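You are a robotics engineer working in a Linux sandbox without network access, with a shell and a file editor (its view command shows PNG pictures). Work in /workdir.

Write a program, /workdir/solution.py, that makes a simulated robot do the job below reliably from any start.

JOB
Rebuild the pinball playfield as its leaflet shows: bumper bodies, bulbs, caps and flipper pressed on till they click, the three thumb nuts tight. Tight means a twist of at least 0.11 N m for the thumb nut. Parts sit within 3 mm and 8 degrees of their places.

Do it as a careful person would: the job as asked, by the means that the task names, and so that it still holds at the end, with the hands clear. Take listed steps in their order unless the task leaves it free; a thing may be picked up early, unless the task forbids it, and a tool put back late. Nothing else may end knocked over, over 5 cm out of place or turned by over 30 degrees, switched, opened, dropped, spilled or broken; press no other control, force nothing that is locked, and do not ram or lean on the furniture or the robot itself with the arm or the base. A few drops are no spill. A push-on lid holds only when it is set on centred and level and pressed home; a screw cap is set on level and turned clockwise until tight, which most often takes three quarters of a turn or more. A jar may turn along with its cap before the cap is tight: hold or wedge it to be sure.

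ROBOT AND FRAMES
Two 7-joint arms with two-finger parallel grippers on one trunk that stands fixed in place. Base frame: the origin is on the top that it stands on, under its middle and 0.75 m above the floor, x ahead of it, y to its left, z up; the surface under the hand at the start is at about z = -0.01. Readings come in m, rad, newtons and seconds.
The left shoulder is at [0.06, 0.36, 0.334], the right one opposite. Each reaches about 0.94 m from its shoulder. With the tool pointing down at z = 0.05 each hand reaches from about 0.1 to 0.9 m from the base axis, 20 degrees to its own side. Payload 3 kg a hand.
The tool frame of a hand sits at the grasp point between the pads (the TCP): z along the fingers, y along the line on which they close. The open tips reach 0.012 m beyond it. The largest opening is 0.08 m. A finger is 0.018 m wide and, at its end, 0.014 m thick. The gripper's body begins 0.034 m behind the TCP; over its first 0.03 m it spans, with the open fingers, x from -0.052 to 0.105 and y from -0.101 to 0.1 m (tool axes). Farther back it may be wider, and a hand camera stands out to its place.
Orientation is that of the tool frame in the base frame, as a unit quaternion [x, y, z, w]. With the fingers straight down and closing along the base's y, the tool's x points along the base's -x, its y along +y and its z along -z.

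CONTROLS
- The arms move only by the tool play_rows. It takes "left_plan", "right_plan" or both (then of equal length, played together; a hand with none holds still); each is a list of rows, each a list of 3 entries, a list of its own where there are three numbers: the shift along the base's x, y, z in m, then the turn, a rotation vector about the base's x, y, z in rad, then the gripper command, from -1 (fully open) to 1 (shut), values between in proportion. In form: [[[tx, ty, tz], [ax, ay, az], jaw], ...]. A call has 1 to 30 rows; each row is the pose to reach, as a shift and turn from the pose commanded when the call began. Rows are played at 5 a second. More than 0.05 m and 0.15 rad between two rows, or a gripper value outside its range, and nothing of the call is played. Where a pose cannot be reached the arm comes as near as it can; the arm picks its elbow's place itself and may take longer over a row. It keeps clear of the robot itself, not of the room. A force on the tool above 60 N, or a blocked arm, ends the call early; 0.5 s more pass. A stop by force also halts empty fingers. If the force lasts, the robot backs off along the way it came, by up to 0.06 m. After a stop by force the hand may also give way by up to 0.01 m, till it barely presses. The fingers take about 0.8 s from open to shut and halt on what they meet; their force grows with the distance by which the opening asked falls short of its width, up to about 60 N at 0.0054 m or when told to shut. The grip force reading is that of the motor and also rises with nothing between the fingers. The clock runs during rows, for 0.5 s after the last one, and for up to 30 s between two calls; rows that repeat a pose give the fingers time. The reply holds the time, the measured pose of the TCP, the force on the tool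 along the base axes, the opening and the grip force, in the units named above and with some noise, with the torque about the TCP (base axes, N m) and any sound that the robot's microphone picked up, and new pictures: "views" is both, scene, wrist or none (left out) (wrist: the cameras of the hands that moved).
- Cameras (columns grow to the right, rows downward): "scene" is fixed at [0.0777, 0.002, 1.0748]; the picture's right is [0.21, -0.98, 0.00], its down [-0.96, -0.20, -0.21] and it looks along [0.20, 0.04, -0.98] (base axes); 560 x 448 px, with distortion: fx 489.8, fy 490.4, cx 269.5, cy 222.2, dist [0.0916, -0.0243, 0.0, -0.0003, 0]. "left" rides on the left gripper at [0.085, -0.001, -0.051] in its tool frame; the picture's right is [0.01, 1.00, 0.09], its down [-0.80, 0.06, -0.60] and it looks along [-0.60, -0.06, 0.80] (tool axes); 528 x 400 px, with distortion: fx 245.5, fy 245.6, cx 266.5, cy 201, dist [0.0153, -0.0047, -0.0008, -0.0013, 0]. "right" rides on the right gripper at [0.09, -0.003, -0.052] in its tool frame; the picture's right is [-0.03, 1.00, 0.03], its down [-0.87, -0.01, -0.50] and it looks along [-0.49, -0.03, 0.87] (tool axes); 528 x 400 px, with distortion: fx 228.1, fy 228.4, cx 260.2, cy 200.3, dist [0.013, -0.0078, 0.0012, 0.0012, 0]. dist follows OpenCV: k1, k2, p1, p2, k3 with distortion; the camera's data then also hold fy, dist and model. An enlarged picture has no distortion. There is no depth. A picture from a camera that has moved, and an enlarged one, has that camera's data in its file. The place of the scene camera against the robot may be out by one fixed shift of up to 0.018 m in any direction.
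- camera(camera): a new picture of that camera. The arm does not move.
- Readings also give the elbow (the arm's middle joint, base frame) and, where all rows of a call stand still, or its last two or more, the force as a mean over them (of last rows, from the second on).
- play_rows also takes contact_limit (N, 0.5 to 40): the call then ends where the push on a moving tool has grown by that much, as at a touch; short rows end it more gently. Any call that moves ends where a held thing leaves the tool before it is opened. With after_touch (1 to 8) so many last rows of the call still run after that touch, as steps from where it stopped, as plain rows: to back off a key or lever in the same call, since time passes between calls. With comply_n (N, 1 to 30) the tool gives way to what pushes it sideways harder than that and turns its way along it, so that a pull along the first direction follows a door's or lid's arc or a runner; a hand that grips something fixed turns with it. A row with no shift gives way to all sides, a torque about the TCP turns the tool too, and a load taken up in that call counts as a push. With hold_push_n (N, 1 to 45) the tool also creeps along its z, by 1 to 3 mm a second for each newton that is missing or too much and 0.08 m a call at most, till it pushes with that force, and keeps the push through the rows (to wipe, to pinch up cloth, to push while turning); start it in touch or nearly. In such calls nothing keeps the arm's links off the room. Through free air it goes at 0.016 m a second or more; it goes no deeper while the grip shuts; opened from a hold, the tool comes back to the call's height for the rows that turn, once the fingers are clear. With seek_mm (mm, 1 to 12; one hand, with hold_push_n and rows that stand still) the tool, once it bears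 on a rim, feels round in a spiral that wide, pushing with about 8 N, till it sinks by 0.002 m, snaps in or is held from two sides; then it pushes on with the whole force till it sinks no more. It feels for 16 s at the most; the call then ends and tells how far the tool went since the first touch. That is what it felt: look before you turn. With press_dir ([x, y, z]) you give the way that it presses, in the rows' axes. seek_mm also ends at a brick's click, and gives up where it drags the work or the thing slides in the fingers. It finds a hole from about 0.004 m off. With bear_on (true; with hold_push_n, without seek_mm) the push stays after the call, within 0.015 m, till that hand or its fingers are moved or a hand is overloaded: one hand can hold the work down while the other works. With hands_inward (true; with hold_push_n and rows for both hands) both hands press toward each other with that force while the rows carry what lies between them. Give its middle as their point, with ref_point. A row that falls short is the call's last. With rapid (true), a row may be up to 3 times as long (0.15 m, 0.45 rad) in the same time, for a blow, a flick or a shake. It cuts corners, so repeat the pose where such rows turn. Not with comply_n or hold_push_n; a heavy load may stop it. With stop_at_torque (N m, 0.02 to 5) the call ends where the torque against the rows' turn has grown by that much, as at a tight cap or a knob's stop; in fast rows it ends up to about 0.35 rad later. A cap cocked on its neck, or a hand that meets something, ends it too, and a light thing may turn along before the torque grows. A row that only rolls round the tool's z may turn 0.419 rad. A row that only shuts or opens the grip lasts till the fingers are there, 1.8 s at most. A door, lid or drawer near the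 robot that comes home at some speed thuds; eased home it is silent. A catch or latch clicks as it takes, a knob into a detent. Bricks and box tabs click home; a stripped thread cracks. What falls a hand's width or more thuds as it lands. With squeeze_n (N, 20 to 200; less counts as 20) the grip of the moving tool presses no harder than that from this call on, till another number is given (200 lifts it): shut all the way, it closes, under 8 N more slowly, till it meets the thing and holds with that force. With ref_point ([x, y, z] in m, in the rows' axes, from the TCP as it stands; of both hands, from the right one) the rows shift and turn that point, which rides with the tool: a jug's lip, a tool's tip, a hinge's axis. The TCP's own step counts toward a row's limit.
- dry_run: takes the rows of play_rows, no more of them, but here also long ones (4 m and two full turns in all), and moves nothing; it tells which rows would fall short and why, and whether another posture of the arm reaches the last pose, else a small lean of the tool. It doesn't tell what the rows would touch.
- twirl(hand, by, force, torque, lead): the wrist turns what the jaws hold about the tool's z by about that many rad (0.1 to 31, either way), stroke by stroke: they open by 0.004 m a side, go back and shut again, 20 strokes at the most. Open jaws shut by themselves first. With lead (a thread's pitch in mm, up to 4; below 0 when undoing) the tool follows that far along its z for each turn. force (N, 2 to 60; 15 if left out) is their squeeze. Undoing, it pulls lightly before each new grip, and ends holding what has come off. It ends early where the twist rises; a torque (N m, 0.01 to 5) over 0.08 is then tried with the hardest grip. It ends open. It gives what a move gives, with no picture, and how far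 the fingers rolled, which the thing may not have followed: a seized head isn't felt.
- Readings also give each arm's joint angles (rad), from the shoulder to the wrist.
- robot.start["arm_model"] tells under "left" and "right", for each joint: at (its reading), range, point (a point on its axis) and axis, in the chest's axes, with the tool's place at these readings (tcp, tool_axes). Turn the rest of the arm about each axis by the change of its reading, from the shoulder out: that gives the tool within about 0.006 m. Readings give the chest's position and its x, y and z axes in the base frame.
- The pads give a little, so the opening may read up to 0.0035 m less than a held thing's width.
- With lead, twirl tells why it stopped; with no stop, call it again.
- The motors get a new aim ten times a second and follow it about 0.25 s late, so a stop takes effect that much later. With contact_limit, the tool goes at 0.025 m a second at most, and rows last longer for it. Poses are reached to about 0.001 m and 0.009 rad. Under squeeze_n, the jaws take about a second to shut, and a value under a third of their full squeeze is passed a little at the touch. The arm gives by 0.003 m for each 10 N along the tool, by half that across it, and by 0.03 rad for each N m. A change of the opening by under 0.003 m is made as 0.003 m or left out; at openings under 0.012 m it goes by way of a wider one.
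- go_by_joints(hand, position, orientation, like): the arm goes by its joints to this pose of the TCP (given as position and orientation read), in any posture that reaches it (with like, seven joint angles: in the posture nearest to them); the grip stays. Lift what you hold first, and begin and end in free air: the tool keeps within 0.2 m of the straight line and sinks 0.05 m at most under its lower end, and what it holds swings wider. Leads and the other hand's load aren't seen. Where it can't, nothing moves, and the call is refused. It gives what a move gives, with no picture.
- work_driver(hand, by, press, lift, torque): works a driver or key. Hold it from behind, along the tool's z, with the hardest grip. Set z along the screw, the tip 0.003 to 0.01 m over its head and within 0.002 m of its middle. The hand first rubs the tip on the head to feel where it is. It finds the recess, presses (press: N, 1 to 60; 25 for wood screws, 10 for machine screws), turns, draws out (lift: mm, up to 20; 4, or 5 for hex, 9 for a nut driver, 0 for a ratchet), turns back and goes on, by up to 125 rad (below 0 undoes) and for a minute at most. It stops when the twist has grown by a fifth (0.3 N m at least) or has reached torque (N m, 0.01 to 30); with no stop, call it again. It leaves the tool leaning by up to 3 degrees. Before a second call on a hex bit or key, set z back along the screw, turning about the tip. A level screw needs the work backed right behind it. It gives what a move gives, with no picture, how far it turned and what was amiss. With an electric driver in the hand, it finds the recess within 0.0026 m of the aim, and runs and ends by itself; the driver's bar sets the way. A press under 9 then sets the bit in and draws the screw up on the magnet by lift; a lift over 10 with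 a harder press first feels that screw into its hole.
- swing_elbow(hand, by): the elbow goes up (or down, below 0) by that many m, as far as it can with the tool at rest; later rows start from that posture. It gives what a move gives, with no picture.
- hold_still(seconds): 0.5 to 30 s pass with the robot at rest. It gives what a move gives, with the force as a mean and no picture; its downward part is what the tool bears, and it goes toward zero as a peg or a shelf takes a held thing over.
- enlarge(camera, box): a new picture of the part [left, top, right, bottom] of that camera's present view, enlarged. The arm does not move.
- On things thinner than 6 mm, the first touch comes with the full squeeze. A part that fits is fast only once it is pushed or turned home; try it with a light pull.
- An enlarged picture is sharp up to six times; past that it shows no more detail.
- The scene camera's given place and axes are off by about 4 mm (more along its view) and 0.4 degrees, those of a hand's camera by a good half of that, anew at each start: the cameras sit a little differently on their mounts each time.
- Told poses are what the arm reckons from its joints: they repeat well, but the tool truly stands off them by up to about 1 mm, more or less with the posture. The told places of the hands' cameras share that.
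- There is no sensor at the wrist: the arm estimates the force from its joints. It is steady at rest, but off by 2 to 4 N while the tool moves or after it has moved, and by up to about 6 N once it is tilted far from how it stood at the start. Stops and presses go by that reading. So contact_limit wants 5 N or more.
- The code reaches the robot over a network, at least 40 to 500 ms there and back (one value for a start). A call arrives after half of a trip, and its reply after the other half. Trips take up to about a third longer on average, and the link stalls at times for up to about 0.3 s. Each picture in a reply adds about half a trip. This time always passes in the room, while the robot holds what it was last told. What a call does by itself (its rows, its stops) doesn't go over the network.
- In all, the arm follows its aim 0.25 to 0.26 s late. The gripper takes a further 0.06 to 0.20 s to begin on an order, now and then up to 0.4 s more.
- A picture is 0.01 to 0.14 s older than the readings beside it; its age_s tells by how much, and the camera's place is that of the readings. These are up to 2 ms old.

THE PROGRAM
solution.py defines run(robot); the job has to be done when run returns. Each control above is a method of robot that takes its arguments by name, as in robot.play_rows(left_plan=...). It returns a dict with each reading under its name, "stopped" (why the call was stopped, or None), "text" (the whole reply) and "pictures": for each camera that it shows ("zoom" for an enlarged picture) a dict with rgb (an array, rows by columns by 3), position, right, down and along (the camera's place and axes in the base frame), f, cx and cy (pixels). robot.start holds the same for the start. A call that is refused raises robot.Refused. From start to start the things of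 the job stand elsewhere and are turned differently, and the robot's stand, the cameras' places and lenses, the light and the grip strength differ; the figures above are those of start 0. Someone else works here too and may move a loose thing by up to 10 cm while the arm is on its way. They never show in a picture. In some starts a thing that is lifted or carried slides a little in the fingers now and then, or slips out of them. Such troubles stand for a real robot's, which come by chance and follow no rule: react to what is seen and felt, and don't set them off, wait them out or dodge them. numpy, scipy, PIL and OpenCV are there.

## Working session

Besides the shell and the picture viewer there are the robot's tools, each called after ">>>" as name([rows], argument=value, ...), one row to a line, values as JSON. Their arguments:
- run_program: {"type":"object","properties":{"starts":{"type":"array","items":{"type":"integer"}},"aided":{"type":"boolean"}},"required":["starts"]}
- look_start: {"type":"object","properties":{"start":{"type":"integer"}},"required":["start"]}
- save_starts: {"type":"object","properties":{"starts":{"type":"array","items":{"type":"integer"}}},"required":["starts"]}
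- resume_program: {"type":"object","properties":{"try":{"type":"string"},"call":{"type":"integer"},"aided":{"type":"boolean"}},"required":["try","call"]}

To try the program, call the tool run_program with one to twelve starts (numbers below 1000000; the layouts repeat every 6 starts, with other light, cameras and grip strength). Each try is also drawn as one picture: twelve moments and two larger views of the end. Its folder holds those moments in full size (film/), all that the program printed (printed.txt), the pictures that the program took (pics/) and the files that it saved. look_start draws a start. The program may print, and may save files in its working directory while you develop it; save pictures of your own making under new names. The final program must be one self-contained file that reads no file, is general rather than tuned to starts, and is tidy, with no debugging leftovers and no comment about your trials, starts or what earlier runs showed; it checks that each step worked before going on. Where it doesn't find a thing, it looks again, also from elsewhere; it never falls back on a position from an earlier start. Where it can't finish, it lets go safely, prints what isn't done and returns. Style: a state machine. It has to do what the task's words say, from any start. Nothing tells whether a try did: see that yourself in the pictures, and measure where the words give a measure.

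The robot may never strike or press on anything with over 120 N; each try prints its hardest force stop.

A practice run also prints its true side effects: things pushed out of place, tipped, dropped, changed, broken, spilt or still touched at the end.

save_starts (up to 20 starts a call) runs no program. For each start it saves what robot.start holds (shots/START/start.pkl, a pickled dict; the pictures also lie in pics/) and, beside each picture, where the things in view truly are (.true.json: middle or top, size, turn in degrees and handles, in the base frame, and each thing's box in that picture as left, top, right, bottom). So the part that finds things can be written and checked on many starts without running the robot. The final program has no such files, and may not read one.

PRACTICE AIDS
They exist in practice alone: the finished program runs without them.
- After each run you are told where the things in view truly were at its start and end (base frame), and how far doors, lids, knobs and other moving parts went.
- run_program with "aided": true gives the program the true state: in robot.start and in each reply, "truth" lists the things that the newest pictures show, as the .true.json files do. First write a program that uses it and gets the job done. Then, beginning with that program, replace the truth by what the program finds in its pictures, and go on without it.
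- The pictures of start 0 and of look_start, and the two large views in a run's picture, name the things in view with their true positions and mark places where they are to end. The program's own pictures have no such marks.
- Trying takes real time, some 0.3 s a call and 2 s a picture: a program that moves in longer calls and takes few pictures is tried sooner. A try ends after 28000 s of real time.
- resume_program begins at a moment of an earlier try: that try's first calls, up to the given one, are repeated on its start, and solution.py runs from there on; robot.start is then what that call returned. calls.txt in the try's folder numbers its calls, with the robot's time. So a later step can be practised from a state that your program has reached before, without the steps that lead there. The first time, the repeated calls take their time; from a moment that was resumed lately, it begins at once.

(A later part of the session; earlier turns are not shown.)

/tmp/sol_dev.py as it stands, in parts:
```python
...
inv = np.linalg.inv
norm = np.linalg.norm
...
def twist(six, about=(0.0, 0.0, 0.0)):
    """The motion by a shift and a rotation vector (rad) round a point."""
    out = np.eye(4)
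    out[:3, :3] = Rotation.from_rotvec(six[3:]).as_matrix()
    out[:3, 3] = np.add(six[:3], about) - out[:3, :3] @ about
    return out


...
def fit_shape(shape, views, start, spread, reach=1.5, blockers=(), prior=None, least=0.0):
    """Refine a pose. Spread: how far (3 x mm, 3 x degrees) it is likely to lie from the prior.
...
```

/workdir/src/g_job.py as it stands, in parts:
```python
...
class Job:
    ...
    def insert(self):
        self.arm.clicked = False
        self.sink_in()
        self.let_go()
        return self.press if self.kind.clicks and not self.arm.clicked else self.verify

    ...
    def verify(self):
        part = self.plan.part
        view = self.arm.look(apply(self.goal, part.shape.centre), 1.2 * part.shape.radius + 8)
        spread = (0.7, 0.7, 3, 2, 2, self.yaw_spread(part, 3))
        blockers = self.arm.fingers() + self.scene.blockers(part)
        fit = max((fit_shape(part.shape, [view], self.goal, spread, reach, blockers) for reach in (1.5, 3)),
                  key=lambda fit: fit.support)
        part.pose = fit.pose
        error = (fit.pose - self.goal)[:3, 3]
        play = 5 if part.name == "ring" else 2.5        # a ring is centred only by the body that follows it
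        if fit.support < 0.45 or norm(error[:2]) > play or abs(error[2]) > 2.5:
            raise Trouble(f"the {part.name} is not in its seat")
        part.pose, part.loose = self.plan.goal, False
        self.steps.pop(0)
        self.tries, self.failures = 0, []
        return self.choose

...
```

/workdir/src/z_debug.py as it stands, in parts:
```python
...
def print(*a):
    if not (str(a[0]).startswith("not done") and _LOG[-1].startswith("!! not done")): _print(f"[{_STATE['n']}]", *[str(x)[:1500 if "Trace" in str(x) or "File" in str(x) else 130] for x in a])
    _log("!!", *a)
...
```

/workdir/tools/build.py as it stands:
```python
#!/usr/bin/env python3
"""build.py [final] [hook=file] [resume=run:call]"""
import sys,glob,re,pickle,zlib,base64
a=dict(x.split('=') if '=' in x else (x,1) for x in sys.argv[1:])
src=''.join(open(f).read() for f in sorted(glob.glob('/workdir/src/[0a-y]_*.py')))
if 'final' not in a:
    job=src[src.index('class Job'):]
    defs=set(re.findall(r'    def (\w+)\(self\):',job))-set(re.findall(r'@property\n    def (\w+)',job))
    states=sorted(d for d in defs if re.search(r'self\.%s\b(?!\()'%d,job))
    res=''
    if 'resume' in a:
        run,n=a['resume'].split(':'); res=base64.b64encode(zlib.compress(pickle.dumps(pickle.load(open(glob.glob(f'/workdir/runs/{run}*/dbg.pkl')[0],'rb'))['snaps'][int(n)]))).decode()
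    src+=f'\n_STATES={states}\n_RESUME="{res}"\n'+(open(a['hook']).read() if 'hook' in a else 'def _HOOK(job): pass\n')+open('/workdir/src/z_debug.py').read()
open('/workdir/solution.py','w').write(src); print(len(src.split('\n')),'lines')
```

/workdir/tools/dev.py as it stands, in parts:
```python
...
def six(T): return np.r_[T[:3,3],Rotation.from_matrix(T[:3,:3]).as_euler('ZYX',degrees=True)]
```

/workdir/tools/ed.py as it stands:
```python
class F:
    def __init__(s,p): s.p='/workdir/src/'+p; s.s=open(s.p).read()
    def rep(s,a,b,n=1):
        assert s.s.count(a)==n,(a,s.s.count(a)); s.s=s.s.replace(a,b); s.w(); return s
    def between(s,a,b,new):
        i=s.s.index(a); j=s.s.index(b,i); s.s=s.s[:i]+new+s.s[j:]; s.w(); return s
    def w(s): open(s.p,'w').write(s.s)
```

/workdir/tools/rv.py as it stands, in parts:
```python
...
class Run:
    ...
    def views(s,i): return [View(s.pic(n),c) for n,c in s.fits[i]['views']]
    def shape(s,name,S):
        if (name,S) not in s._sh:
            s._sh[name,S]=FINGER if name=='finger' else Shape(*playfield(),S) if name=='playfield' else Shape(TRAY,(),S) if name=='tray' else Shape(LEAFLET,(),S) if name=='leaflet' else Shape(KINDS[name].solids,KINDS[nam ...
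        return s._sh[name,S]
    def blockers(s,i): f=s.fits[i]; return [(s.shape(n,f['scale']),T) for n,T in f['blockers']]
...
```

```bash
cd /workdir && grep "fit#" runs/017_start14/log.txt | sed -n '1,30p' | awk '{print $1,$2,$3}' | tr '\n' ';'; cd tools; python3 rv.py 017_14 0 1 2 3 4 c408 k=0.8
```

```text
fit#0 skirt 0.94;fit#1 skirt 0.95;fit#2 skirt 0.83;fit#3 skirt 0.77;fit#4 skirt 0.84;fit#5 post 0.98;fit#6 skirt 0.98;fit#7 skirt 0.79;fit#8 skirt 0.80;fit#9 skirt 0.82;fit#10 skirt 0.88;fit#11 playfield 0.78;fit#12 skirt 0.90;fit#13 ring 0.82;fit#14 ring 0.85;fit#15 ring 0.83;fit#16 ring 0.84;fit#17 playfield 0.80;fit#18 ring 0.41;fit#19 ring 0.84;fit#20 cap 0.99;fit#21 ring 0.49;fit#22 ring 0.44;fit#23 ring 0.80;fit#24 ring 0.68;fit#25 ring 0.75;fit#26 ring 0.87;fit#27 ring 0.89;fit#28 playfield 0.87;fit#29 ring 0.41;
```

View /tmp/v.png

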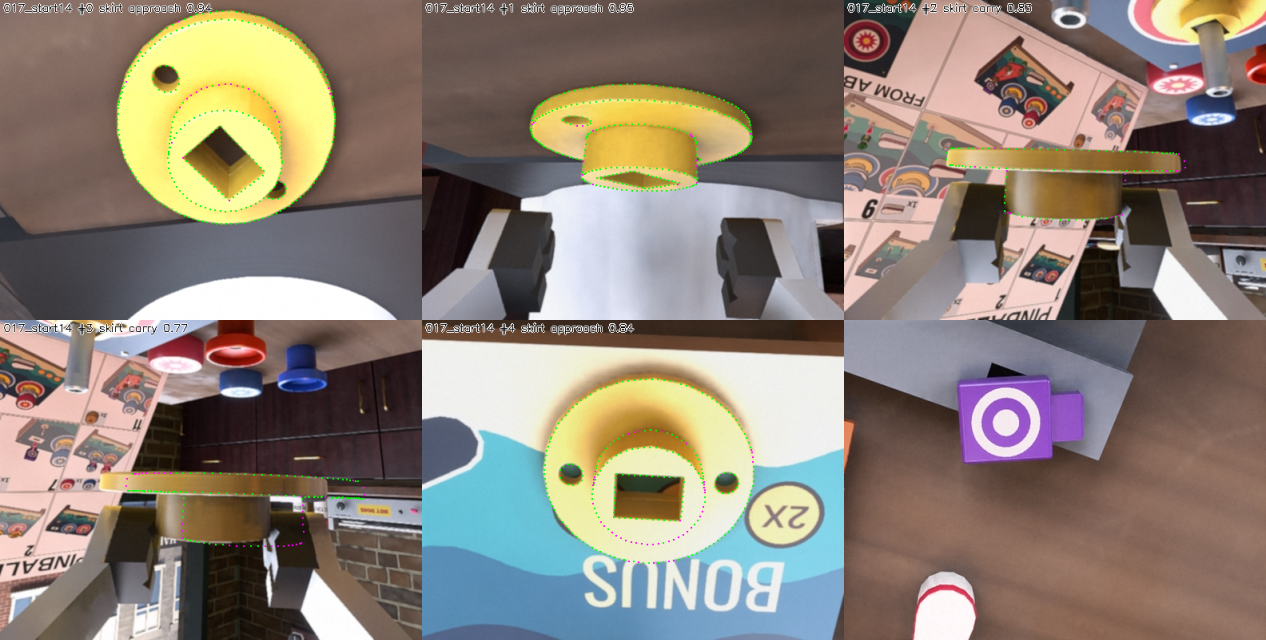

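```bash
cd /workdir/tools; python3 rv.py 017_14 18 18r 21 22 29 19 k=0.8
```

```text
(no output)
```

View /tmp/v.png

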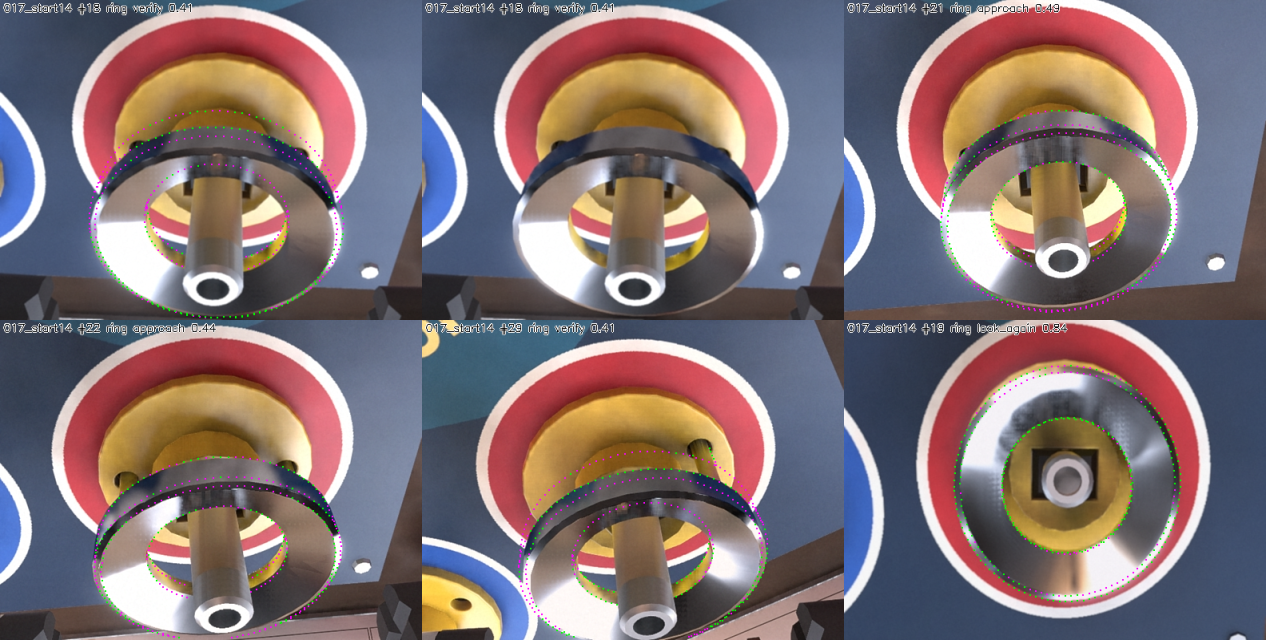

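```bash
cd /workdir && cat > /tmp/e1.py <<'EOF'
import sys; sys.path.insert(0,'/workdir/tools')
from ed import F
j=F('g_job.py')
j.rep("""        fit = max((fit_shape(part.shape, [view], self.goal, spread, reach, blockers) for reach in (1.5, 3)),
                  key=lambda fit: fit.support)
""","""        rocks = part.name == "ring"         # on its two rods, till the body that follows it centres it
        leans = (0, -0.05, 0.05, -0.1, 0.1) if rocks else (0,)
        guesses = [self.goal @ twist((0, 0, 0, lean, 0, 0), (0, 0, -30)) for lean in leans]
        fit = max((fit_shape(part.shape, [view], guess, spread, reach, blockers) for guess in guesses for reach in (1.5, 3)),
                  key=lambda fit: fit.support)
""")
j.rep("""        play = 5 if part.name == "ring" else 2.5        # a ring is centred only by the body that follows it
        if fit.support < 0.45 or norm(error[:2]) > play or""","""        if fit.support < 0.45 or norm(error[:2]) > (5 if rocks else 2.5) or""")
EOF
python3 /tmp/e1.py; cat > /tmp/t.py <<'EOF'
import sys; sys.path.insert(0,'/workdir/tools')
from rv import *
R=Run('017_start14')
for i in (18,29):
    f=R.fits[i]; sh=R.shape('ring',f['scale'])
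    for lean in (0,-.05,.05,-.1,.1):
        g=f['start']@twist((0,0,0,lean,0,0),(0,0,-30)); r=fit_shape(sh,R.views(i),g,f['spread'],1.5,R.blockers(i)); print(i,lean,round(r.support,2),six(inv(f['start'])@r.pose))
EOF
python3 /tmp/t.py; python3 tools/build.py
```

```text
18 0 0.4 [ 0.11 -0.67  1.25 -0.   -0.05  1.84]
18 -0.05 0.85 [-0.17  2.05  0.95  0.    0.15 -2.57]
18 0.05 0.39 [ 0.11 -2.17  1.51 -0.01 -0.62  4.02]
18 -0.1 0.86 [-0.17  2.08  0.91  0.01  0.15 -2.57]
18 0.1 0.29 [ 0.49 -3.41  1.36  0.01  1.31  7.01]
29 0 0.41 [-0.78 -0.64  1.65 -0.05 -2.63  2.37]
29 -0.05 0.8 [ 0.36  1.93  0.9  -0.    0.05 -3.52]
29 0.05 0.29 [-0.35 -1.78  1.82 -0.01 -0.98  3.65]
29 -0.1 0.8 [ 0.37  1.96  0.85  0.    0.06 -3.57]
29 0.1 0.26 [-0.3  -3.1   1.62 -0.   -0.96  5.85]
1654 lines
```

>>> run_program(starts=[17,18,19,20,21,22,23,24,25,26,27,28])

```text
start 17: the program ran to its end; ended at 1369 s after 628 calls; force stops 0; side effects: none; picture: runs/018_start17/film.png
truly, at the start (base frame, m): bumper skirt middle [0.339, 0.216, -0.002], turned -80.0 degrees; bumper ring middle [0.516, -0.202, 0.027], turned -94.0 degrees; bumper skirt middle [0.254, 0.333, -0.002], turned -112.0 degrees; bumper ring middle [0.509, -0.299, 0.027], turned -94.0 degrees; green post middle [0.202, 0.254, 0.004], turned 98.0 degrees; green post middle [0.176, 0.153, 0.004], turned 63.0 degrees; green post middle [0.231, 0.184, 0.004], turned 71.0 degrees; slingshot shield middle [0.302, -0.201, 0.002], turned -89.0 degrees; purple target middle [0.428, -0.293, 0.021], turned -94.0 degrees; red bumper body middle [0.444, 0.23, 0.011], turned 75.0 degrees; white bulb middle [0.437, -0.17, 0.014], turned 86.0 degrees; red bumper cap middle [0.525, 0.203, 0.003], turned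 94.0 degrees; blue bumper body middle [0.448, 0.316, 0.011], turned 78.0 degrees; white bulb middle [0.434, -0.218, 0.014], turned 86.0 degrees; blue bumper cap middle [0.535, 0.319, 0.003], turned 89.0 degrees; thumb nut middle [0.262, -0.079, -0.003], turned 59.0 degrees
truly, at the end (base frame, m): bumper skirt middle [0.436, 0.091, 0.041], turned -94.0 degrees; bumper ring middle [0.436, 0.092, 0.037], turned -94.0 degrees; bumper skirt middle [0.44, -0.008, 0.041], turned -94.0 degrees; bumper ring middle [0.439, -0.007, 0.037], turned -94.0 degrees; green post middle [0.303, -0.054, 0.047], turned 82.0 degrees; green post middle [0.39, -0.101, 0.047], turned 38.0 degrees; slingshot shield middle [0.346, -0.078, 0.063], turned -94.0 degrees; purple target middle [0.453, -0.093, 0.044], turned -94.0 degrees; red bumper body middle [0.436, 0.091, 0.069], turned 60.0 degrees; red bumper cap middle [0.436, 0.091, 0.096], turned 79.0 degrees; blue bumper body middle [0.44, -0.008, 0.069], turned 33.0 degrees; blue bumper cap middle [0.44, -0.008, 0.096], turned 43.0 degrees; thumb nut middle [0.303, -0.055, 0.072], turned 84.0 degrees; thumb nut middle [0.39, -0.101, 0.072], turned 112.0 degrees; thumb nut middle [0.321, -0.096, 0.072], turned 86.0 degrees; white flipper middle [0.319, 0.011, 0.046], turned -93.0 degrees
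[389] approach: the flipper is not where it was
calls 628 t 1369.0 cpu 84

start 18: the program ran to its end; ended at 1317 s after 631 calls; force stops 0; side effects: none; picture: runs/018_start18/film.png
truly, at the start (base frame, m): bumper skirt middle [0.358, 0.244, -0.003], turned -80.0 degrees; bumper ring middle [0.52, -0.174, 0.023], turned -93.0 degrees; bumper skirt middle [0.3, 0.359, -0.003], turned -139.0 degrees; bumper ring middle [0.515, -0.26, 0.023], turned -93.0 degrees; green post middle [0.169, 0.181, 0.003], turned 95.0 degrees; green post middle [0.249, 0.134, 0.003], turned 88.0 degrees; green post middle [0.207, 0.061, 0.003], turned 57.0 degrees; slingshot shield middle [0.365, -0.18, 0.002], turned -93.0 degrees; purple target middle [0.444, -0.256, 0.017], turned -93.0 degrees; red bumper body middle [0.451, 0.198, 0.009], turned 68.0 degrees; white bulb middle [0.45, -0.146, 0.012], turned 87.0 degrees; red bumper cap middle [0.539, 0.195, 0.001], turned 77.0 degrees; blue bumper body middle [0.442, 0.298, 0.009], turned 66.0 degrees; white bulb middle [0.447, -0.189, 0.012], turned 87.0 degrees; blue bumper cap middle [0.632, 0.329, 0.001], turned 63.0 degrees; thumb nut middle [0.17, -0.008, -0.003], turned 115.0 degrees
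truly, at the end (base frame, m): bumper skirt middle [0.439, 0.115, 0.035], turned -93.0 degrees; bumper ring middle [0.44, 0.115, 0.032], turned -93.0 degrees; bumper skirt middle [0.444, 0.027, 0.035], turned -93.0 degrees; bumper ring middle [0.445, 0.026, 0.032], turned -93.0 degrees; green post middle [0.323, -0.018, 0.041], turned 65.0 degrees; slingshot shield middle [0.362, -0.038, 0.055], turned -93.0 degrees; purple target middle [0.457, -0.049, 0.038], turned -94.0 degrees; red bumper body middle [0.439, 0.115, 0.061], turned 72.0 degrees; red bumper cap middle [0.439, 0.115, 0.085], turned 61.0 degrees; blue bumper body middle [0.444, 0.026, 0.061], turned 40.0 degrees; blue bumper cap middle [0.444, 0.026, 0.085], turned 31.0 degrees; thumb nut middle [0.34, -0.054, 0.063], turned 178.0 degrees; thumb nut middle [0.323, -0.018, 0.063], turned 160.0 degrees; thumb nut middle [0.401, -0.057, 0.063], turned 163.0 degrees; white flipper middle [0.337, 0.041, 0.04], turned -93.0 degrees; cream wheel middle [0.374, -0.567, 0.009], turned -81.0 degrees
calls 631 t 1317.0 cpu 69

start 19: the program ran to its end; ended at 922 s after 798 calls; force stops 1, the hardest at 60 N; side effects: none; picture: runs/018_start19/film.png
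truly, at the start (base frame, m): bumper skirt middle [0.349, 0.254, 0.0], turned -78.0 degrees; bumper ring middle [0.488, -0.178, 0.025], turned -93.0 degrees; bumper skirt middle [0.305, 0.343, 0.0], turned -111.0 degrees; bumper ring middle [0.483, -0.261, 0.025], turned -93.0 degrees; green post middle [0.232, 0.308, 0.006], turned 70.0 degrees; green post middle [0.207, 0.205, 0.006], turned 93.0 degrees; green post middle [0.145, 0.066, 0.006], turned 121.0 degrees; slingshot shield middle [0.313, -0.135, 0.002], turned -102.0 degrees; purple target middle [0.414, -0.257, 0.02], turned -93.0 degrees; red bumper body middle [0.427, 0.22, 0.012], turned 106.0 degrees; white bulb middle [0.42, -0.15, 0.015], turned 87.0 degrees; red bumper cap middle [0.517, 0.236, 0.004], turned 82.0 degrees; blue bumper body middle [0.434, 0.335, 0.012], turned 74.0 degrees; white bulb middle [0.417, -0.192, 0.015], turned 87.0 degrees; blue bumper cap middle [0.587, 0.342, 0.004], turned 87.0 degrees; thumb nut middle [0.246, -0.013, 0.0], turned 123.0 degrees
truly, at the end (base frame, m): bumper skirt middle [0.411, 0.111, 0.038], turned -94.0 degrees; bumper ring middle [0.411, 0.111, 0.035], turned -94.0 degrees; bumper skirt middle [0.414, 0.025, 0.038], turned -94.0 degrees; bumper ring middle [0.415, 0.025, 0.035], turned -93.0 degrees; green post middle [0.296, -0.018, 0.043], turned 14.0 degrees; green post middle [0.313, -0.053, 0.043], turned 64.0 degrees; green post middle [0.372, -0.057, 0.043], turned 92.0 degrees; slingshot shield middle [0.191, -0.007, -0.004], turned -99.0 degrees; purple target middle [0.427, -0.049, 0.041], turned -93.0 degrees; red bumper body middle [0.41, 0.11, 0.062], turned 107.0 degrees; red bumper cap middle [0.41, 0.11, 0.087], turned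 52.0 degrees; blue bumper body middle [0.415, 0.024, 0.062], turned 28.0 degrees; blue bumper cap middle [0.415, 0.024, 0.085], turned 40.0 degrees; thumb nut middle [0.246, -0.013, 0.0], turned 123.0 degrees; thumb nut middle [0.129, 0.004, 0.0], turned 51.0 degrees; thumb nut middle [0.198, -0.124, 0.0], turned 101.0 degrees
[550] approach: the flipper is not where it was
[679] approach: the shield is not where it was
[798] not done: orange shield at (88, -30)
calls 798 t 921.6 cpu 92

start 20: the program ran to its end; ended at 1302 s after 660 calls; force stops 0; side effects: none; picture: runs/018_start20/film.png
truly, at the start (base frame, m): bumper skirt middle [0.267, 0.253, 0.006], turned -59.0 degrees; bumper ring middle [0.534, -0.113, 0.034], turned -79.0 degrees; bumper skirt middle [0.187, 0.358, 0.006], turned -146.0 degrees; bumper ring middle [0.551, -0.206, 0.034], turned -79.0 degrees; green post middle [0.152, 0.215, 0.012], turned 69.0 degrees; green post middle [0.184, 0.076, 0.012], turned 74.0 degrees; green post middle [0.141, 0.116, 0.012], turned 96.0 degrees; slingshot shield middle [0.37, -0.163, 0.011], turned -76.0 degrees; purple target middle [0.474, -0.22, 0.028], turned -79.0 degrees; red bumper body middle [0.355, 0.27, 0.019], turned 117.0 degrees; white bulb middle [0.452, -0.102, 0.022], turned 101.0 degrees; red bumper cap middle [0.444, 0.298, 0.01], turned 95.0 degrees; blue bumper body middle [0.338, 0.378, 0.019], turned 91.0 degrees; white bulb middle [0.461, -0.148, 0.022], turned 101.0 degrees; blue bumper cap middle [0.442, 0.428, 0.01], turned 77.0 degrees; thumb nut middle [0.233, -0.085, 0.005], turned 126.0 degrees
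truly, at the end (base frame, m): bumper skirt middle [0.384, 0.15, 0.047], turned -79.0 degrees; bumper ring middle [0.382, 0.15, 0.044], turned -79.0 degrees; bumper skirt middle [0.411, 0.057, 0.047], turned 101.0 degrees; bumper ring middle [0.411, 0.057, 0.044], turned -79.0 degrees; green post middle [0.295, -0.021, 0.054], turned 55.0 degrees; green post middle [0.322, -0.056, 0.054], turned 47.0 degrees; green post middle [0.388, -0.043, 0.054], turned 64.0 degrees; slingshot shield middle [0.341, -0.033, 0.069], turned -80.0 degrees; purple target middle [0.445, -0.02, 0.051], turned -80.0 degrees; red bumper body middle [0.384, 0.149, 0.075], turned 117.0 degrees; red bumper cap middle [0.384, 0.149, 0.102], turned 70.0 degrees; blue bumper body middle [0.411, 0.057, 0.075], turned 78.0 degrees; blue bumper cap middle [0.411, 0.057, 0.101], turned 22.0 degrees; thumb nut middle [0.294, -0.021, 0.078], turned 89.0 degrees; thumb nut middle [0.387, -0.043, 0.078], turned 82.0 degrees; thumb nut middle [0.322, -0.056, 0.078], turned 108.0 degrees
[481] approach: the post is not where it was
calls 660 t 1301.8 cpu 81

start 21: the program ran to its end; ended at 1482 s after 649 calls; force stops 0; side effects: none; picture: runs/018_start21/film.png
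truly, at the start (base frame, m): bumper skirt middle [0.384, 0.201, -0.001], turned -78.0 degrees; bumper ring middle [0.498, -0.227, 0.025], turned -100.0 degrees; bumper skirt middle [0.333, 0.341, -0.001], turned -123.0 degrees; bumper ring middle [0.483, -0.315, 0.025], turned -100.0 degrees; green post middle [0.237, 0.167, 0.005], turned 103.0 degrees; green post middle [0.233, 0.077, 0.005], turned 89.0 degrees; green post middle [0.273, 0.134, 0.005], turned 56.0 degrees; slingshot shield middle [0.339, -0.216, 0.004], turned -100.0 degrees; purple target middle [0.41, -0.302, 0.02], turned -100.0 degrees; red bumper body middle [0.484, 0.203, 0.011], turned 90.0 degrees; white bulb middle [0.429, -0.191, 0.014], turned 80.0 degrees; red bumper cap middle [0.563, 0.157, 0.003], turned 78.0 degrees; blue bumper body middle [0.498, 0.27, 0.011], turned 84.0 degrees; white bulb middle [0.422, -0.235, 0.014], turned 80.0 degrees; blue bumper cap middle [0.602, 0.299, 0.003], turned 105.0 degrees; thumb nut middle [0.188, 0.005, -0.001], turned 90.0 degrees
truly, at the end (base frame, m): bumper skirt middle [0.449, 0.069, 0.038], turned -100.0 degrees; bumper ring middle [0.444, -0.021, 0.035], turned -100.0 degrees; bumper skirt middle [0.444, -0.021, 0.038], turned -99.0 degrees; bumper ring middle [0.449, 0.07, 0.035], turned -100.0 degrees; green post middle [0.391, -0.102, 0.044], turned 58.0 degrees; green post middle [0.316, -0.052, 0.044], turned 56.0 degrees; slingshot shield middle [0.353, -0.078, 0.059], turned -100.0 degrees; purple target middle [0.449, -0.1, 0.041], turned -100.0 degrees; red bumper body middle [0.449, 0.069, 0.064], turned 90.0 degrees; red bumper cap middle [0.449, 0.069, 0.089], turned 61.0 degrees; blue bumper body middle [0.444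, -0.021, 0.064], turned 54.0 degrees; blue bumper cap middle [0.444, -0.021, 0.089], turned 61.0 degrees; thumb nut middle [0.391, -0.102, 0.067], turned -79.0 degrees; thumb nut middle [0.315, -0.052, 0.067], turned -71.0 degrees; thumb nut middle [0.329, -0.091, 0.067], turned -102.0 degrees; white flipper middle [0.336, 0.006, 0.043], turned -99.0 degrees
calls 649 t 1482.0 cpu 78

start 22: the program ran to its end; ended at 1527 s after 628 calls; force stops 1, the hardest at 60 N; side effects: none; picture: runs/018_start22/film.png
truly, at the start (base frame, m): bumper skirt middle [0.331, 0.252, -0.002], turned -63.0 degrees; bumper ring middle [0.506, -0.158, 0.025], turned -91.0 degrees; bumper skirt middle [0.295, 0.397, -0.002], turned -126.0 degrees; bumper ring middle [0.504, -0.248, 0.025], turned -91.0 degrees; green post middle [0.235, 0.284, 0.004], turned 109.0 degrees; green post middle [0.219, 0.109, 0.004], turned 54.0 degrees; green post middle [0.146, 0.111, 0.004], turned 114.0 degrees; slingshot shield middle [0.344, -0.17, 0.003], turned -91.0 degrees; purple target middle [0.429, -0.246, 0.02], turned -91.0 degrees; red bumper body middle [0.415, 0.236, 0.011], turned 84.0 degrees; white bulb middle [0.432, -0.132, 0.014], turned 89.0 degrees; red bumper cap middle [0.491, 0.27, 0.003], turned 97.0 degrees; blue bumper body middle [0.43, 0.36, 0.011], turned 104.0 degrees; white bulb middle [0.431, -0.176, 0.014], turned 89.0 degrees; blue bumper cap middle [0.528, 0.384, 0.003], turned 108.0 degrees; thumb nut middle [0.198, -0.056, -0.002], turned 120.0 degrees
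truly, at the end (base frame, m): bumper skirt middle [0.415, 0.129, 0.038], turned -91.0 degrees; bumper ring middle [0.415, 0.129, 0.035], turned -91.0 degrees; bumper skirt middle [0.423, 0.037, 0.038], turned 89.0 degrees; bumper ring middle [0.422, 0.038, 0.035], turned -91.0 degrees; green post middle [0.298, -0.013, 0.044], turned 81.0 degrees; green post middle [0.381, -0.052, 0.044], turned 25.0 degrees; slingshot shield middle [0.339, -0.032, 0.059], turned -91.0 degrees; purple target middle [0.439, -0.041, 0.041], turned -91.0 degrees; red bumper body middle [0.415, 0.129, 0.065], turned 82.0 degrees; red bumper cap middle [0.415, 0.129, 0.09], turned 68.0 degrees; blue bumper body middle [0.423, 0.037, 0.065], turned 59.0 degrees; blue bumper cap middle [0.423, 0.037, 0.09], turned 65.0 degrees; thumb nut middle [0.317, -0.05, 0.068], turned -179.0 degrees; thumb nut middle [0.298, -0.013, 0.068], turned 117.0 degrees; thumb nut middle [0.381, -0.052, 0.068], turned 151.0 degrees; white flipper middle [0.31, 0.049, 0.043], turned -90.0 degrees
calls 628 t 1526.5 cpu 72

start 23: the program ran to its end; ended at 1265 s after 718 calls; force stops 0; side effects: none; picture: runs/018_start23/film.png
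truly, at the start (base frame, m): bumper skirt middle [0.339, 0.216, -0.002], turned -80.0 degrees; bumper ring middle [0.516, -0.202, 0.027], turned -94.0 degrees; bumper skirt middle [0.254, 0.333, -0.002], turned -112.0 degrees; bumper ring middle [0.509, -0.299, 0.027], turned -94.0 degrees; green post middle [0.202, 0.254, 0.004], turned 98.0 degrees; green post middle [0.176, 0.153, 0.004], turned 63.0 degrees; green post middle [0.231, 0.184, 0.004], turned 71.0 degrees; slingshot shield middle [0.302, -0.201, 0.002], turned -89.0 degrees; purple target middle [0.428, -0.293, 0.021], turned -94.0 degrees; red bumper body middle [0.444, 0.23, 0.011], turned 75.0 degrees; white bulb middle [0.437, -0.17, 0.014], turned 86.0 degrees; red bumper cap middle [0.525, 0.203, 0.003], turned 94.0 degrees; blue bumper body middle [0.448, 0.316, 0.011], turned 78.0 degrees; white bulb middle [0.434, -0.218, 0.014], turned 86.0 degrees; blue bumper cap middle [0.535, 0.319, 0.003], turned 89.0 degrees; thumb nut middle [0.262, -0.079, -0.003], turned 59.0 degrees
truly, at the end (base frame, m): bumper skirt middle [0.436, 0.092, 0.041], turned -94.0 degrees; bumper ring middle [0.436, 0.091, 0.037], turned -94.0 degrees; bumper skirt middle [0.439, -0.007, 0.041], turned -94.0 degrees; bumper ring middle [0.44, -0.008, 0.037], turned -94.0 degrees; green post middle [0.302, -0.054, 0.047], turned 61.0 degrees; slingshot shield middle [0.345, -0.077, 0.063], turned -94.0 degrees; purple target middle [0.453, -0.093, 0.044], turned -95.0 degrees; red bumper cap middle [0.436, 0.091, 0.096], turned 79.0 degrees; blue bumper cap middle [0.44, -0.008, 0.096], turned 43.0 degrees; thumb nut middle [0.262, -0.079, -0.003], turned 59.0 degrees; thumb nut middle [0.39, -0.101, 0.073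], turned 2.0 degrees; thumb nut middle [0.321, -0.096, 0.072], turned 76.0 degrees; white flipper middle [0.319, 0.011, 0.046], turned -94.0 degrees; cream wheel middle [0.353, -0.597, 0.009], turned -82.0 degrees; thrust bearing middle [0.206, -0.559, -0.005], turned 86.0 degrees; leaflet middle [0.587, -0.842, 0.119], turned -94.0 degrees
[642] approach: the nut is not where it was
[652] approach: the nut is not where it was
[662] approach: the nut is not where it was
[672] approach: the nut is not where it was
[682] approach: the nut is not where it was
[692] approach: the nut is not where it was
[702] approach: the nut is not where it was
[712] approach: the nut is not where it was
[718] not done: brass nut at (70, -72)
calls 718 t 1265.1 cpu 88

start 24: the program ran to its end; ended at 1350 s after 616 calls; force stops 1, the hardest at 60 N; side effects: none; picture: runs/018_start24/film.png
truly, at the start (base frame, m): bumper skirt middle [0.358, 0.244, -0.003], turned -80.0 degrees; bumper ring middle [0.52, -0.174, 0.023], turned -93.0 degrees; bumper skirt middle [0.3, 0.359, -0.003], turned -139.0 degrees; bumper ring middle [0.515, -0.26, 0.023], turned -93.0 degrees; green post middle [0.249, 0.134, 0.003], turned 88.0 degrees; green post middle [0.207, 0.061, 0.003], turned 57.0 degrees; slingshot shield middle [0.365, -0.18, 0.002], turned -93.0 degrees; purple target middle [0.444, -0.256, 0.017], turned -93.0 degrees; red bumper body middle [0.451, 0.198, 0.009], turned 68.0 degrees; white bulb middle [0.45, -0.146, 0.012], turned 87.0 degrees; red bumper cap middle [0.539, 0.195, 0.001], turned 77.0 degrees; blue bumper body middle [0.442, 0.298, 0.009], turned 66.0 degrees; white bulb middle [0.447, -0.189, 0.012], turned 87.0 degrees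; blue bumper cap middle [0.632, 0.329, 0.001], turned 63.0 degrees; thumb nut middle [0.17, -0.008, -0.003], turned 115.0 degrees; thumb nut middle [0.244, -0.072, -0.003], turned 121.0 degrees
truly, at the end (base frame, m): bumper skirt middle [0.439, 0.115, 0.035], turned -94.0 degrees; bumper ring middle [0.44, 0.115, 0.032], turned -93.0 degrees; bumper skirt middle [0.444, 0.026, 0.035], turned -93.0 degrees; bumper ring middle [0.443, 0.027, 0.032], turned -93.0 degrees; green post middle [0.324, -0.018, 0.041], turned 65.0 degrees; green post middle [0.34, -0.055, 0.041], turned 62.0 degrees; green post middle [0.402, -0.057, 0.041], turned 17.0 degrees; slingshot shield middle [0.363, -0.038, 0.055], turned -93.0 degrees; purple target middle [0.457, -0.049, 0.038], turned -93.0 degrees; red bumper body middle [0.439, 0.115, 0.061], turned 64.0 degrees; red bumper cap middle [0.439, 0.115, 0.085], turned 59.0 degrees; blue bumper body middle [0.444, 0.026, 0.061], turned 40.0 degrees; blue bumper cap middle [0.444, 0.026, 0.085], turned 31.0 degrees; thumb nut middle [0.34, -0.054, 0.063], turned 170.0 degrees; thumb nut middle [0.323, -0.018, 0.063], turned 158.0 degrees; thumb nut middle [0.401, -0.057, 0.063], turned 179.0 degrees
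calls 616 t 1350.2 cpu 72

start 25: the program ran to its end; ended at 2026 s after 851 calls; force stops 0; side effects: none; picture: runs/018_start25/film.png
truly, at the start (base frame, m): bumper skirt middle [0.349, 0.254, 0.0], turned -78.0 degrees; bumper ring middle [0.488, -0.178, 0.025], turned -93.0 degrees; bumper skirt middle [0.305, 0.343, 0.0], turned -111.0 degrees; bumper ring middle [0.483, -0.261, 0.025], turned -93.0 degrees; green post middle [0.232, 0.308, 0.006], turned 70.0 degrees; green post middle [0.207, 0.205, 0.006], turned 93.0 degrees; green post middle [0.145, 0.066, 0.006], turned 121.0 degrees; slingshot shield middle [0.313, -0.135, 0.002], turned -102.0 degrees; purple target middle [0.414, -0.257, 0.02], turned -93.0 degrees; red bumper body middle [0.427, 0.22, 0.012], turned 106.0 degrees; white bulb middle [0.42, -0.15, 0.015], turned 87.0 degrees; red bumper cap middle [0.517, 0.236, 0.004], turned 82.0 degrees; blue bumper body middle [0.434, 0.335, 0.012], turned 74.0 degrees; white bulb middle [0.417, -0.192, 0.015], turned 87.0 degrees; blue bumper cap middle [0.587, 0.342, 0.004], turned 87.0 degrees; thumb nut middle [0.246, -0.013, 0.0], turned 123.0 degrees
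truly, at the end (base frame, m): bumper skirt middle [0.411, 0.111, 0.038], turned -94.0 degrees; bumper ring middle [0.41, 0.111, 0.035], turned -93.0 degrees; bumper skirt middle [0.414, 0.025, 0.038], turned -94.0 degrees; bumper ring middle [0.415, 0.025, 0.035], turned -93.0 degrees; green post middle [0.296, -0.018, 0.043], turned 103.0 degrees; green post middle [0.372, -0.058, 0.043], turned 93.0 degrees; slingshot shield middle [0.334, -0.038, 0.057], turned -94.0 degrees; purple target middle [0.427, -0.049, 0.041], turned -93.0 degrees; red bumper body middle [0.41, 0.11, 0.062], turned 107.0 degrees; red bumper cap middle [0.41, 0.11, 0.085], turned 50.0 degrees; blue bumper body middle [0.415, 0.024, 0.062], turned 28.0 degrees; blue bumper cap middle [0.415, 0.024, 0.085], turned 42.0 degrees; thumb nut middle [0.311, -0.05, 0.077], turned 48.0 degrees; thumb nut middle [0.313, -0.054, 0.065], turned -149.0 degrees; thumb nut middle [0.372, -0.057, 0.065], turned -33.0 degrees; white flipper middle [0.31, 0.04, 0.042], turned -94.0 degrees
[554] approach: the shield is not where it was
[604] grip: the fingers did not get the shield free
[703] tighten: the nut did not come tight
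[713] approach: the nut is not where it was
[724] approach: the nut is not where it was
[736] approach: the nut is not where it was
[753] grip: the fingers did not get the nut free
[804] tighten: the nut did not come tight
[836] tighten: the nut did not come tight
[843] look_again: the left hand did not arrive (left hand out of reach, approached as far as the arm can)
[851] finish: the left hand did not arrive (left hand out of reach, approached as far as the arm can)
[851] not done: brass nut at (107, -52)
calls 851 t 2026.4 cpu 97

start 26: the program ran to its end; ended at 1375 s after 640 calls; force stops 0; side effects: none; picture: runs/018_start26/film.png
truly, at the start (base frame, m): bumper skirt middle [0.267, 0.253, 0.006], turned -59.0 degrees; bumper ring middle [0.534, -0.113, 0.034], turned -79.0 degrees; bumper ring middle [0.551, -0.206, 0.034], turned -79.0 degrees; green post middle [0.152, 0.215, 0.012], turned 69.0 degrees; green post middle [0.184, 0.076, 0.012], turned 74.0 degrees; green post middle [0.141, 0.116, 0.012], turned 96.0 degrees; slingshot shield middle [0.37, -0.163, 0.011], turned -76.0 degrees; purple target middle [0.474, -0.22, 0.028], turned -79.0 degrees; red bumper body middle [0.355, 0.27, 0.019], turned 117.0 degrees; white bulb middle [0.452, -0.102, 0.022], turned 101.0 degrees; red bumper cap middle [0.444, 0.298, 0.01], turned 95.0 degrees; blue bumper body middle [0.338, 0.378, 0.019], turned 91.0 degrees; white bulb middle [0.461, -0.148, 0.022], turned 101.0 degrees; blue bumper cap middle [0.442, 0.428, 0.01], turned 77.0 degrees; thumb nut middle [0.233, -0.085, 0.005], turned 126.0 degrees; thumb nut middle [0.199, -0.047, 0.005], turned 104.0 degrees
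truly, at the end (base frame, m): bumper skirt middle [0.383, 0.15, 0.047], turned -80.0 degrees; bumper ring middle [0.411, 0.057, 0.044], turned -79.0 degrees; bumper skirt middle [0.411, 0.057, 0.047], turned 101.0 degrees; bumper ring middle [0.383, 0.149, 0.044], turned -79.0 degrees; green post middle [0.294, -0.021, 0.054], turned 53.0 degrees; slingshot shield middle [0.34, -0.033, 0.069], turned -79.0 degrees; purple target middle [0.445, -0.02, 0.051], turned -79.0 degrees; red bumper body middle [0.383, 0.15, 0.075], turned 117.0 degrees; red bumper cap middle [0.383, 0.15, 0.101], turned 61.0 degrees; blue bumper cap middle [0.411, 0.057, 0.101], turned 28.0 degrees; thumb nut middle [0.294, -0.021, 0.078], turned 105.0 degrees; thumb nut middle [0.387, -0.043, 0.078], turned 60.0 degrees; thumb nut middle [0.322, -0.056, 0.078], turned 102.0 degrees; white flipper middle [0.293, 0.045, 0.053], turned -79.0 degrees; cream wheel middle [0.479, -0.535, 0.017], turned -67.0 degrees; thrust bearing middle [0.328, -0.536, 0.003], turned 101.0 degrees
[88] approach: the skirt is not where it was
[154] carry: the skirt has slipped out of the fingers
calls 640 t 1374.6 cpu 85

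start 27: the program ran to its end; ended at 1640 s after 663 calls; force stops 0; side effects: none; picture: runs/018_start27/film.png
truly, at the start (base frame, m): bumper skirt middle [0.384, 0.201, -0.001], turned -78.0 degrees; bumper ring middle [0.498, -0.227, 0.025], turned -100.0 degrees; bumper skirt middle [0.333, 0.341, -0.001], turned -123.0 degrees; bumper ring middle [0.483, -0.315, 0.025], turned -100.0 degrees; green post middle [0.237, 0.167, 0.005], turned 103.0 degrees; green post middle [0.233, 0.077, 0.005], turned 89.0 degrees; green post middle [0.273, 0.134, 0.005], turned 56.0 degrees; slingshot shield middle [0.339, -0.216, 0.004], turned -100.0 degrees; purple target middle [0.41, -0.302, 0.02], turned -100.0 degrees; red bumper body middle [0.484, 0.203, 0.011], turned 90.0 degrees; white bulb middle [0.429, -0.191, 0.014], turned 80.0 degrees; red bumper cap middle [0.563, 0.157, 0.003], turned 78.0 degrees; blue bumper body middle [0.498, 0.27, 0.011], turned 84.0 degrees; white bulb middle [0.422, -0.235, 0.014], turned 80.0 degrees; blue bumper cap middle [0.602, 0.299, 0.003], turned 105.0 degrees; thumb nut middle [0.188, 0.005, -0.001], turned 90.0 degrees
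truly, at the end (base frame, m): bumper ring middle [0.445, -0.022, 0.035], turned -100.0 degrees; bumper skirt middle [0.444, -0.021, 0.038], turned -99.0 degrees; green post middle [0.391, -0.102, 0.044], turned 71.0 degrees; green post middle [0.316, -0.052, 0.044], turned 56.0 degrees; slingshot shield middle [0.353, -0.078, 0.059], turned -100.0 degrees; purple target middle [0.449, -0.099, 0.041], turned -99.0 degrees; red bumper body middle [0.449, 0.069, 0.064], turned 89.0 degrees; red bumper cap middle [0.449, 0.069, 0.089], turned 64.0 degrees; blue bumper body middle [0.444, -0.021, 0.064], turned 54.0 degrees; blue bumper cap middle [0.444, -0.021, 0.089], turned 59.0 degrees; thumb nut middle [0.391, -0.102, 0.067], turned -79.0 degrees; thumb nut middle [0.315, -0.052, 0.067], turned -71.0 degrees; thumb nut middle [0.329, -0.091, 0.067], turned -98.0 degrees; white flipper middle [0.336, 0.007, 0.043], turned -100.0 degrees; cream wheel middle [0.306, -0.602, 0.01], turned -88.0 degrees; leaflet middle [0.516, -0.869, 0.116], turned -100.0 degrees
calls 663 t 1639.7 cpu 72

start 28: the program ran to its end; ended at 1356 s after 629 calls; force stops 1, the hardest at 60 N; side effects: none; picture: runs/018_start28/film.png
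truly, at the start (base frame, m): bumper skirt middle [0.331, 0.252, -0.002], turned -63.0 degrees; bumper ring middle [0.506, -0.158, 0.025], turned -91.0 degrees; bumper skirt middle [0.295, 0.397, -0.002], turned -126.0 degrees; bumper ring middle [0.504, -0.248, 0.025], turned -91.0 degrees; green post middle [0.235, 0.284, 0.004], turned 109.0 degrees; green post middle [0.219, 0.109, 0.004], turned 54.0 degrees; green post middle [0.146, 0.111, 0.004], turned 114.0 degrees; slingshot shield middle [0.344, -0.17, 0.003], turned -91.0 degrees; purple target middle [0.429, -0.246, 0.02], turned -91.0 degrees; red bumper body middle [0.415, 0.236, 0.011], turned 84.0 degrees; white bulb middle [0.432, -0.132, 0.014], turned 89.0 degrees; red bumper cap middle [0.491, 0.27, 0.003], turned 97.0 degrees; blue bumper body middle [0.43, 0.36, 0.011], turned 104.0 degrees; white bulb middle [0.431, -0.176, 0.014], turned 89.0 degrees; blue bumper cap middle [0.528, 0.384, 0.003], turned 108.0 degrees; thumb nut middle [0.198, -0.056, -0.002], turned 120.0 degrees
truly, at the end (base frame, m): bumper skirt middle [0.415, 0.129, 0.038], turned -91.0 degrees; bumper ring middle [0.415, 0.129, 0.035], turned -91.0 degrees; bumper skirt middle [0.423, 0.037, 0.038], turned -92.0 degrees; bumper ring middle [0.423, 0.037, 0.035], turned -92.0 degrees; green post middle [0.297, -0.013, 0.044], turned 65.0 degrees; slingshot shield middle [0.339, -0.032, 0.059], turned -92.0 degrees; purple target middle [0.439, -0.041, 0.041], turned -91.0 degrees; red bumper body middle [0.415, 0.129, 0.065], turned 69.0 degrees; red bumper cap middle [0.415, 0.129, 0.09], turned 67.0 degrees; blue bumper body middle [0.423, 0.037, 0.065], turned 60.0 degrees; blue bumper cap middle [0.423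, 0.037, 0.09], turned 61.0 degrees; thumb nut middle [0.381, -0.052, 0.068], turned 179.0 degrees; thumb nut middle [0.298, -0.013, 0.068], turned 132.0 degrees; thumb nut middle [0.317, -0.05, 0.068], turned 156.0 degrees; white flipper middle [0.31, 0.049, 0.043], turned -91.0 degrees; cream wheel middle [0.368, -0.557, 0.01], turned -79.0 degrees
calls 629 t 1355.7 cpu 69
```

```bash
cd /workdir; for s in 17 18 19 20 21 22 23 24 25 26 27 28; do echo -n "$s: "; python3 tools/st.py 018_$s | grep -o "snap[0-9]*\|pop\|SEEK\|thud[0-9]*\|crack" | tr '\n' ' '; echo; done; grep -h "STOP" runs/018_*/log.txt | grep -v "contact\|twirl\|twist" | cut -c1-220 | head; python3 tools/st.py 018 | awk '{n=0; s=$0; while(match(s,/hand [.0-9]+\([^)]*\)/)){t=substr(s,RSTART,RLENGTH); s=substr(s,RSTART+RLENGTH); sub(/.*\(/,"",t); sub(/\)/,"",t); split(t,a," "); for(i=1;i<=6;i++) if ((i<=3 && a[i]*a[i]>4) || (i>3 && a[i]*a[i]>12)) n=1}; if(n) print}' | cut -c1-230
```

```text
17: snap28 snap12 snap snap snap12 snap12 SEEK snap45 
18: SEEK snap45 SEEK SEEK snap45 snap12 snap45 snap28 snap28 snap 
19: SEEK snap12 SEEK snap12 SEEK snap12 snap snap snap28 snap12 
20: SEEK snap12 snap28 snap45 snap45 pop snap snap28 snap28 
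21: SEEK SEEK snap12 snap snap28 snap28 snap12 snap28 snap12 
22: snap12 snap snap45 snap45 snap12 snap28 SEEK snap12 
23: SEEK snap45 snap45 snap12 SEEK snap12 snap28 snap45 snap28 
24: SEEK snap snap snap45 snap45 snap28 snap28 snap12 
25: SEEK SEEK snap45 snap45 snap45 snap45 snap snap12 SEEK snap12 
26: snap28 snap45 snap snap snap12 snap12 snap45 
27: snap45 snap28 snap45 snap45 snap28 snap12 snap 
28: SEEK snap45 snap45 SEEK snap12 SEEK snap12 snap28 snap28 snap 
 375 t545.8 play_ r (8, [0.0, 0.0, 0.0]) {'hold_push_n': 12, 'press_dir': [-0.0, -0.0, -1.0], 'seek_mm': 2.5} P [452.6, -92.8, 69.5] F [-0.3, 3.7, -2.1] w 9.5 {'the right tool went since the first touch': '[-0.0009, -0.0
 214 t284.1 play_ l (8, [0.0, 0.0, 0.0]) {'hold_push_n': 12, 'press_dir': [-0.0, 0.0, -1.0], 'seek_mm': 2.5} P [438.8, 114.9, 81.6] F [-0.2, 0.4, -0.9] w 43.2 {'the left tool went since the first touch': '[-0.0015, 0.001
 251 t333.2 play_ l (8, [0.0, 0.0, 0.0]) {'hold_push_n': 12, 'press_dir': [-0.0, 0.0, -1.0], 'seek_mm': 2.5} P [444.5, 26.5, 99.4] F [-0.2, 1.9, -1.1] w 43.4 {'the left tool went since the first touch': '[-0.0009, 0.0009
 254 t340.9 play_ l (8, [0.0, 0.0, 0.0]) {'hold_push_n': 12, 'press_dir': [-0.0, 0.0, -1.0], 'seek_mm': 2.5} P [443.1, 26.3, 81.9] F [-0.1, -0.6, -0.8] w 43.2 {'the left tool went since the first touch': '[-0.0015, -0.00
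 131 t143.7 play_ r (8, [0.0, 0.0, 0.0]) {'hold_push_n': 12, 'press_dir': [-0.0, -0.0, -1.0], 'seek_mm': 2.5} P [410.4, 110.5, 49.0] F [-1.7, -0.1, -0.2] w 26.1 {'the right tool went since the first touch': '[0.0, -0.000
 257 t307.4 play_ l (8, [0.0, 0.0, 0.0]) {'hold_push_n': 12, 'press_dir': [-0.0, 0.0, -1.0], 'seek_mm': 2.5} P [414.9, 24.6, 83.1] F [-1.2, 2.7, 1.7] w 41.6 {'the left tool went since the first touch': '[-0.0008, -0.0003
 284 t340.3 play_ l (8, [0.0, 0.0, 0.0]) {'hold_push_n': 12, 'press_dir': [-0.0, 0.0, -1.0], 'seek_mm': 2.5} P [410.5, 111.0, 95.4] F [-0.5, -1.2, 2.1] w 8.3 {'the left tool went since the first touch': '[-0.0006, -0.000
 770 t880.8 play_ r (10, [3.0, 29.8, 0.0]) {'hold_push_n': 10} P [187.2, -39.8, 9.8] F [-1.1, -2.3, 0.7] w 0.3  STOP stopped in row 2 (right hand): the force on the tool passed its limit at 60 N (the readings are from af
 241 t354.9 play_ r (8, [0.0, 0.0, 0.0]) {'hold_push_n': 12, 'press_dir': [-0.0, -0.0, -1.0], 'seek_mm': 2.5} P [382.9, 149.5, 95.9] F [1.0, 1.2, 1.1] w 48.2 {'the right tool went since the first touch': '[0.0003, -0.001
 211 t342.5 play_ r (8, [0.0, 0.0, 0.0]) {'hold_push_n': 12, 'press_dir': [-0.0, -0.0, -1.0], 'seek_mm': 2.5} P [449.2, 68.9, 84.4] F [2.0, -1.0, 0.5] w 44.7 {'the right tool went since the first touch': '[-0.001, 0.0003
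20 skirt 127 hand .81(1.0 -.5 -.3 .2 10.2 -.5) sin(.1 -.2 0)
26 flipper 433 hand .79(-3.9 .1 -.3 .4 .9 -.5) hand .79(-.4 .2 -.2 .1 -.1 .1) sin(-.5 .1 1.5) snap45 seat .85(.1 -.1 .1 -.5 -.6 -.5)
27 bulb 292 hand .87(-2.6 .4 1.4 .6 1.4 0) hand .90(.1 -.3 0 -.2 .4 0) sin(.1 -.8 0) snap45 seat 1.00(-.1 1.0 .9 0 -.2 -.4)
28 skirt 80 hand .88(1.1 .4 -.6 0 .3 .3) hand .88(-.2 .5 4.0 .4 .2 -3.0) sin(-1.4 .4 .4) seat .93(-.5 .6 0 1.6 -.1 -.1)
28 bulb 284 hand .82(-.1 -.8 0 .9 .1 0) hand .90(-2.6 .2 1.6 .8 .9 0) SEEK snap12 sin(0 -.7 -1.2) seat 1.00(-.1 .7 .5 0 -.5 -.8)
```

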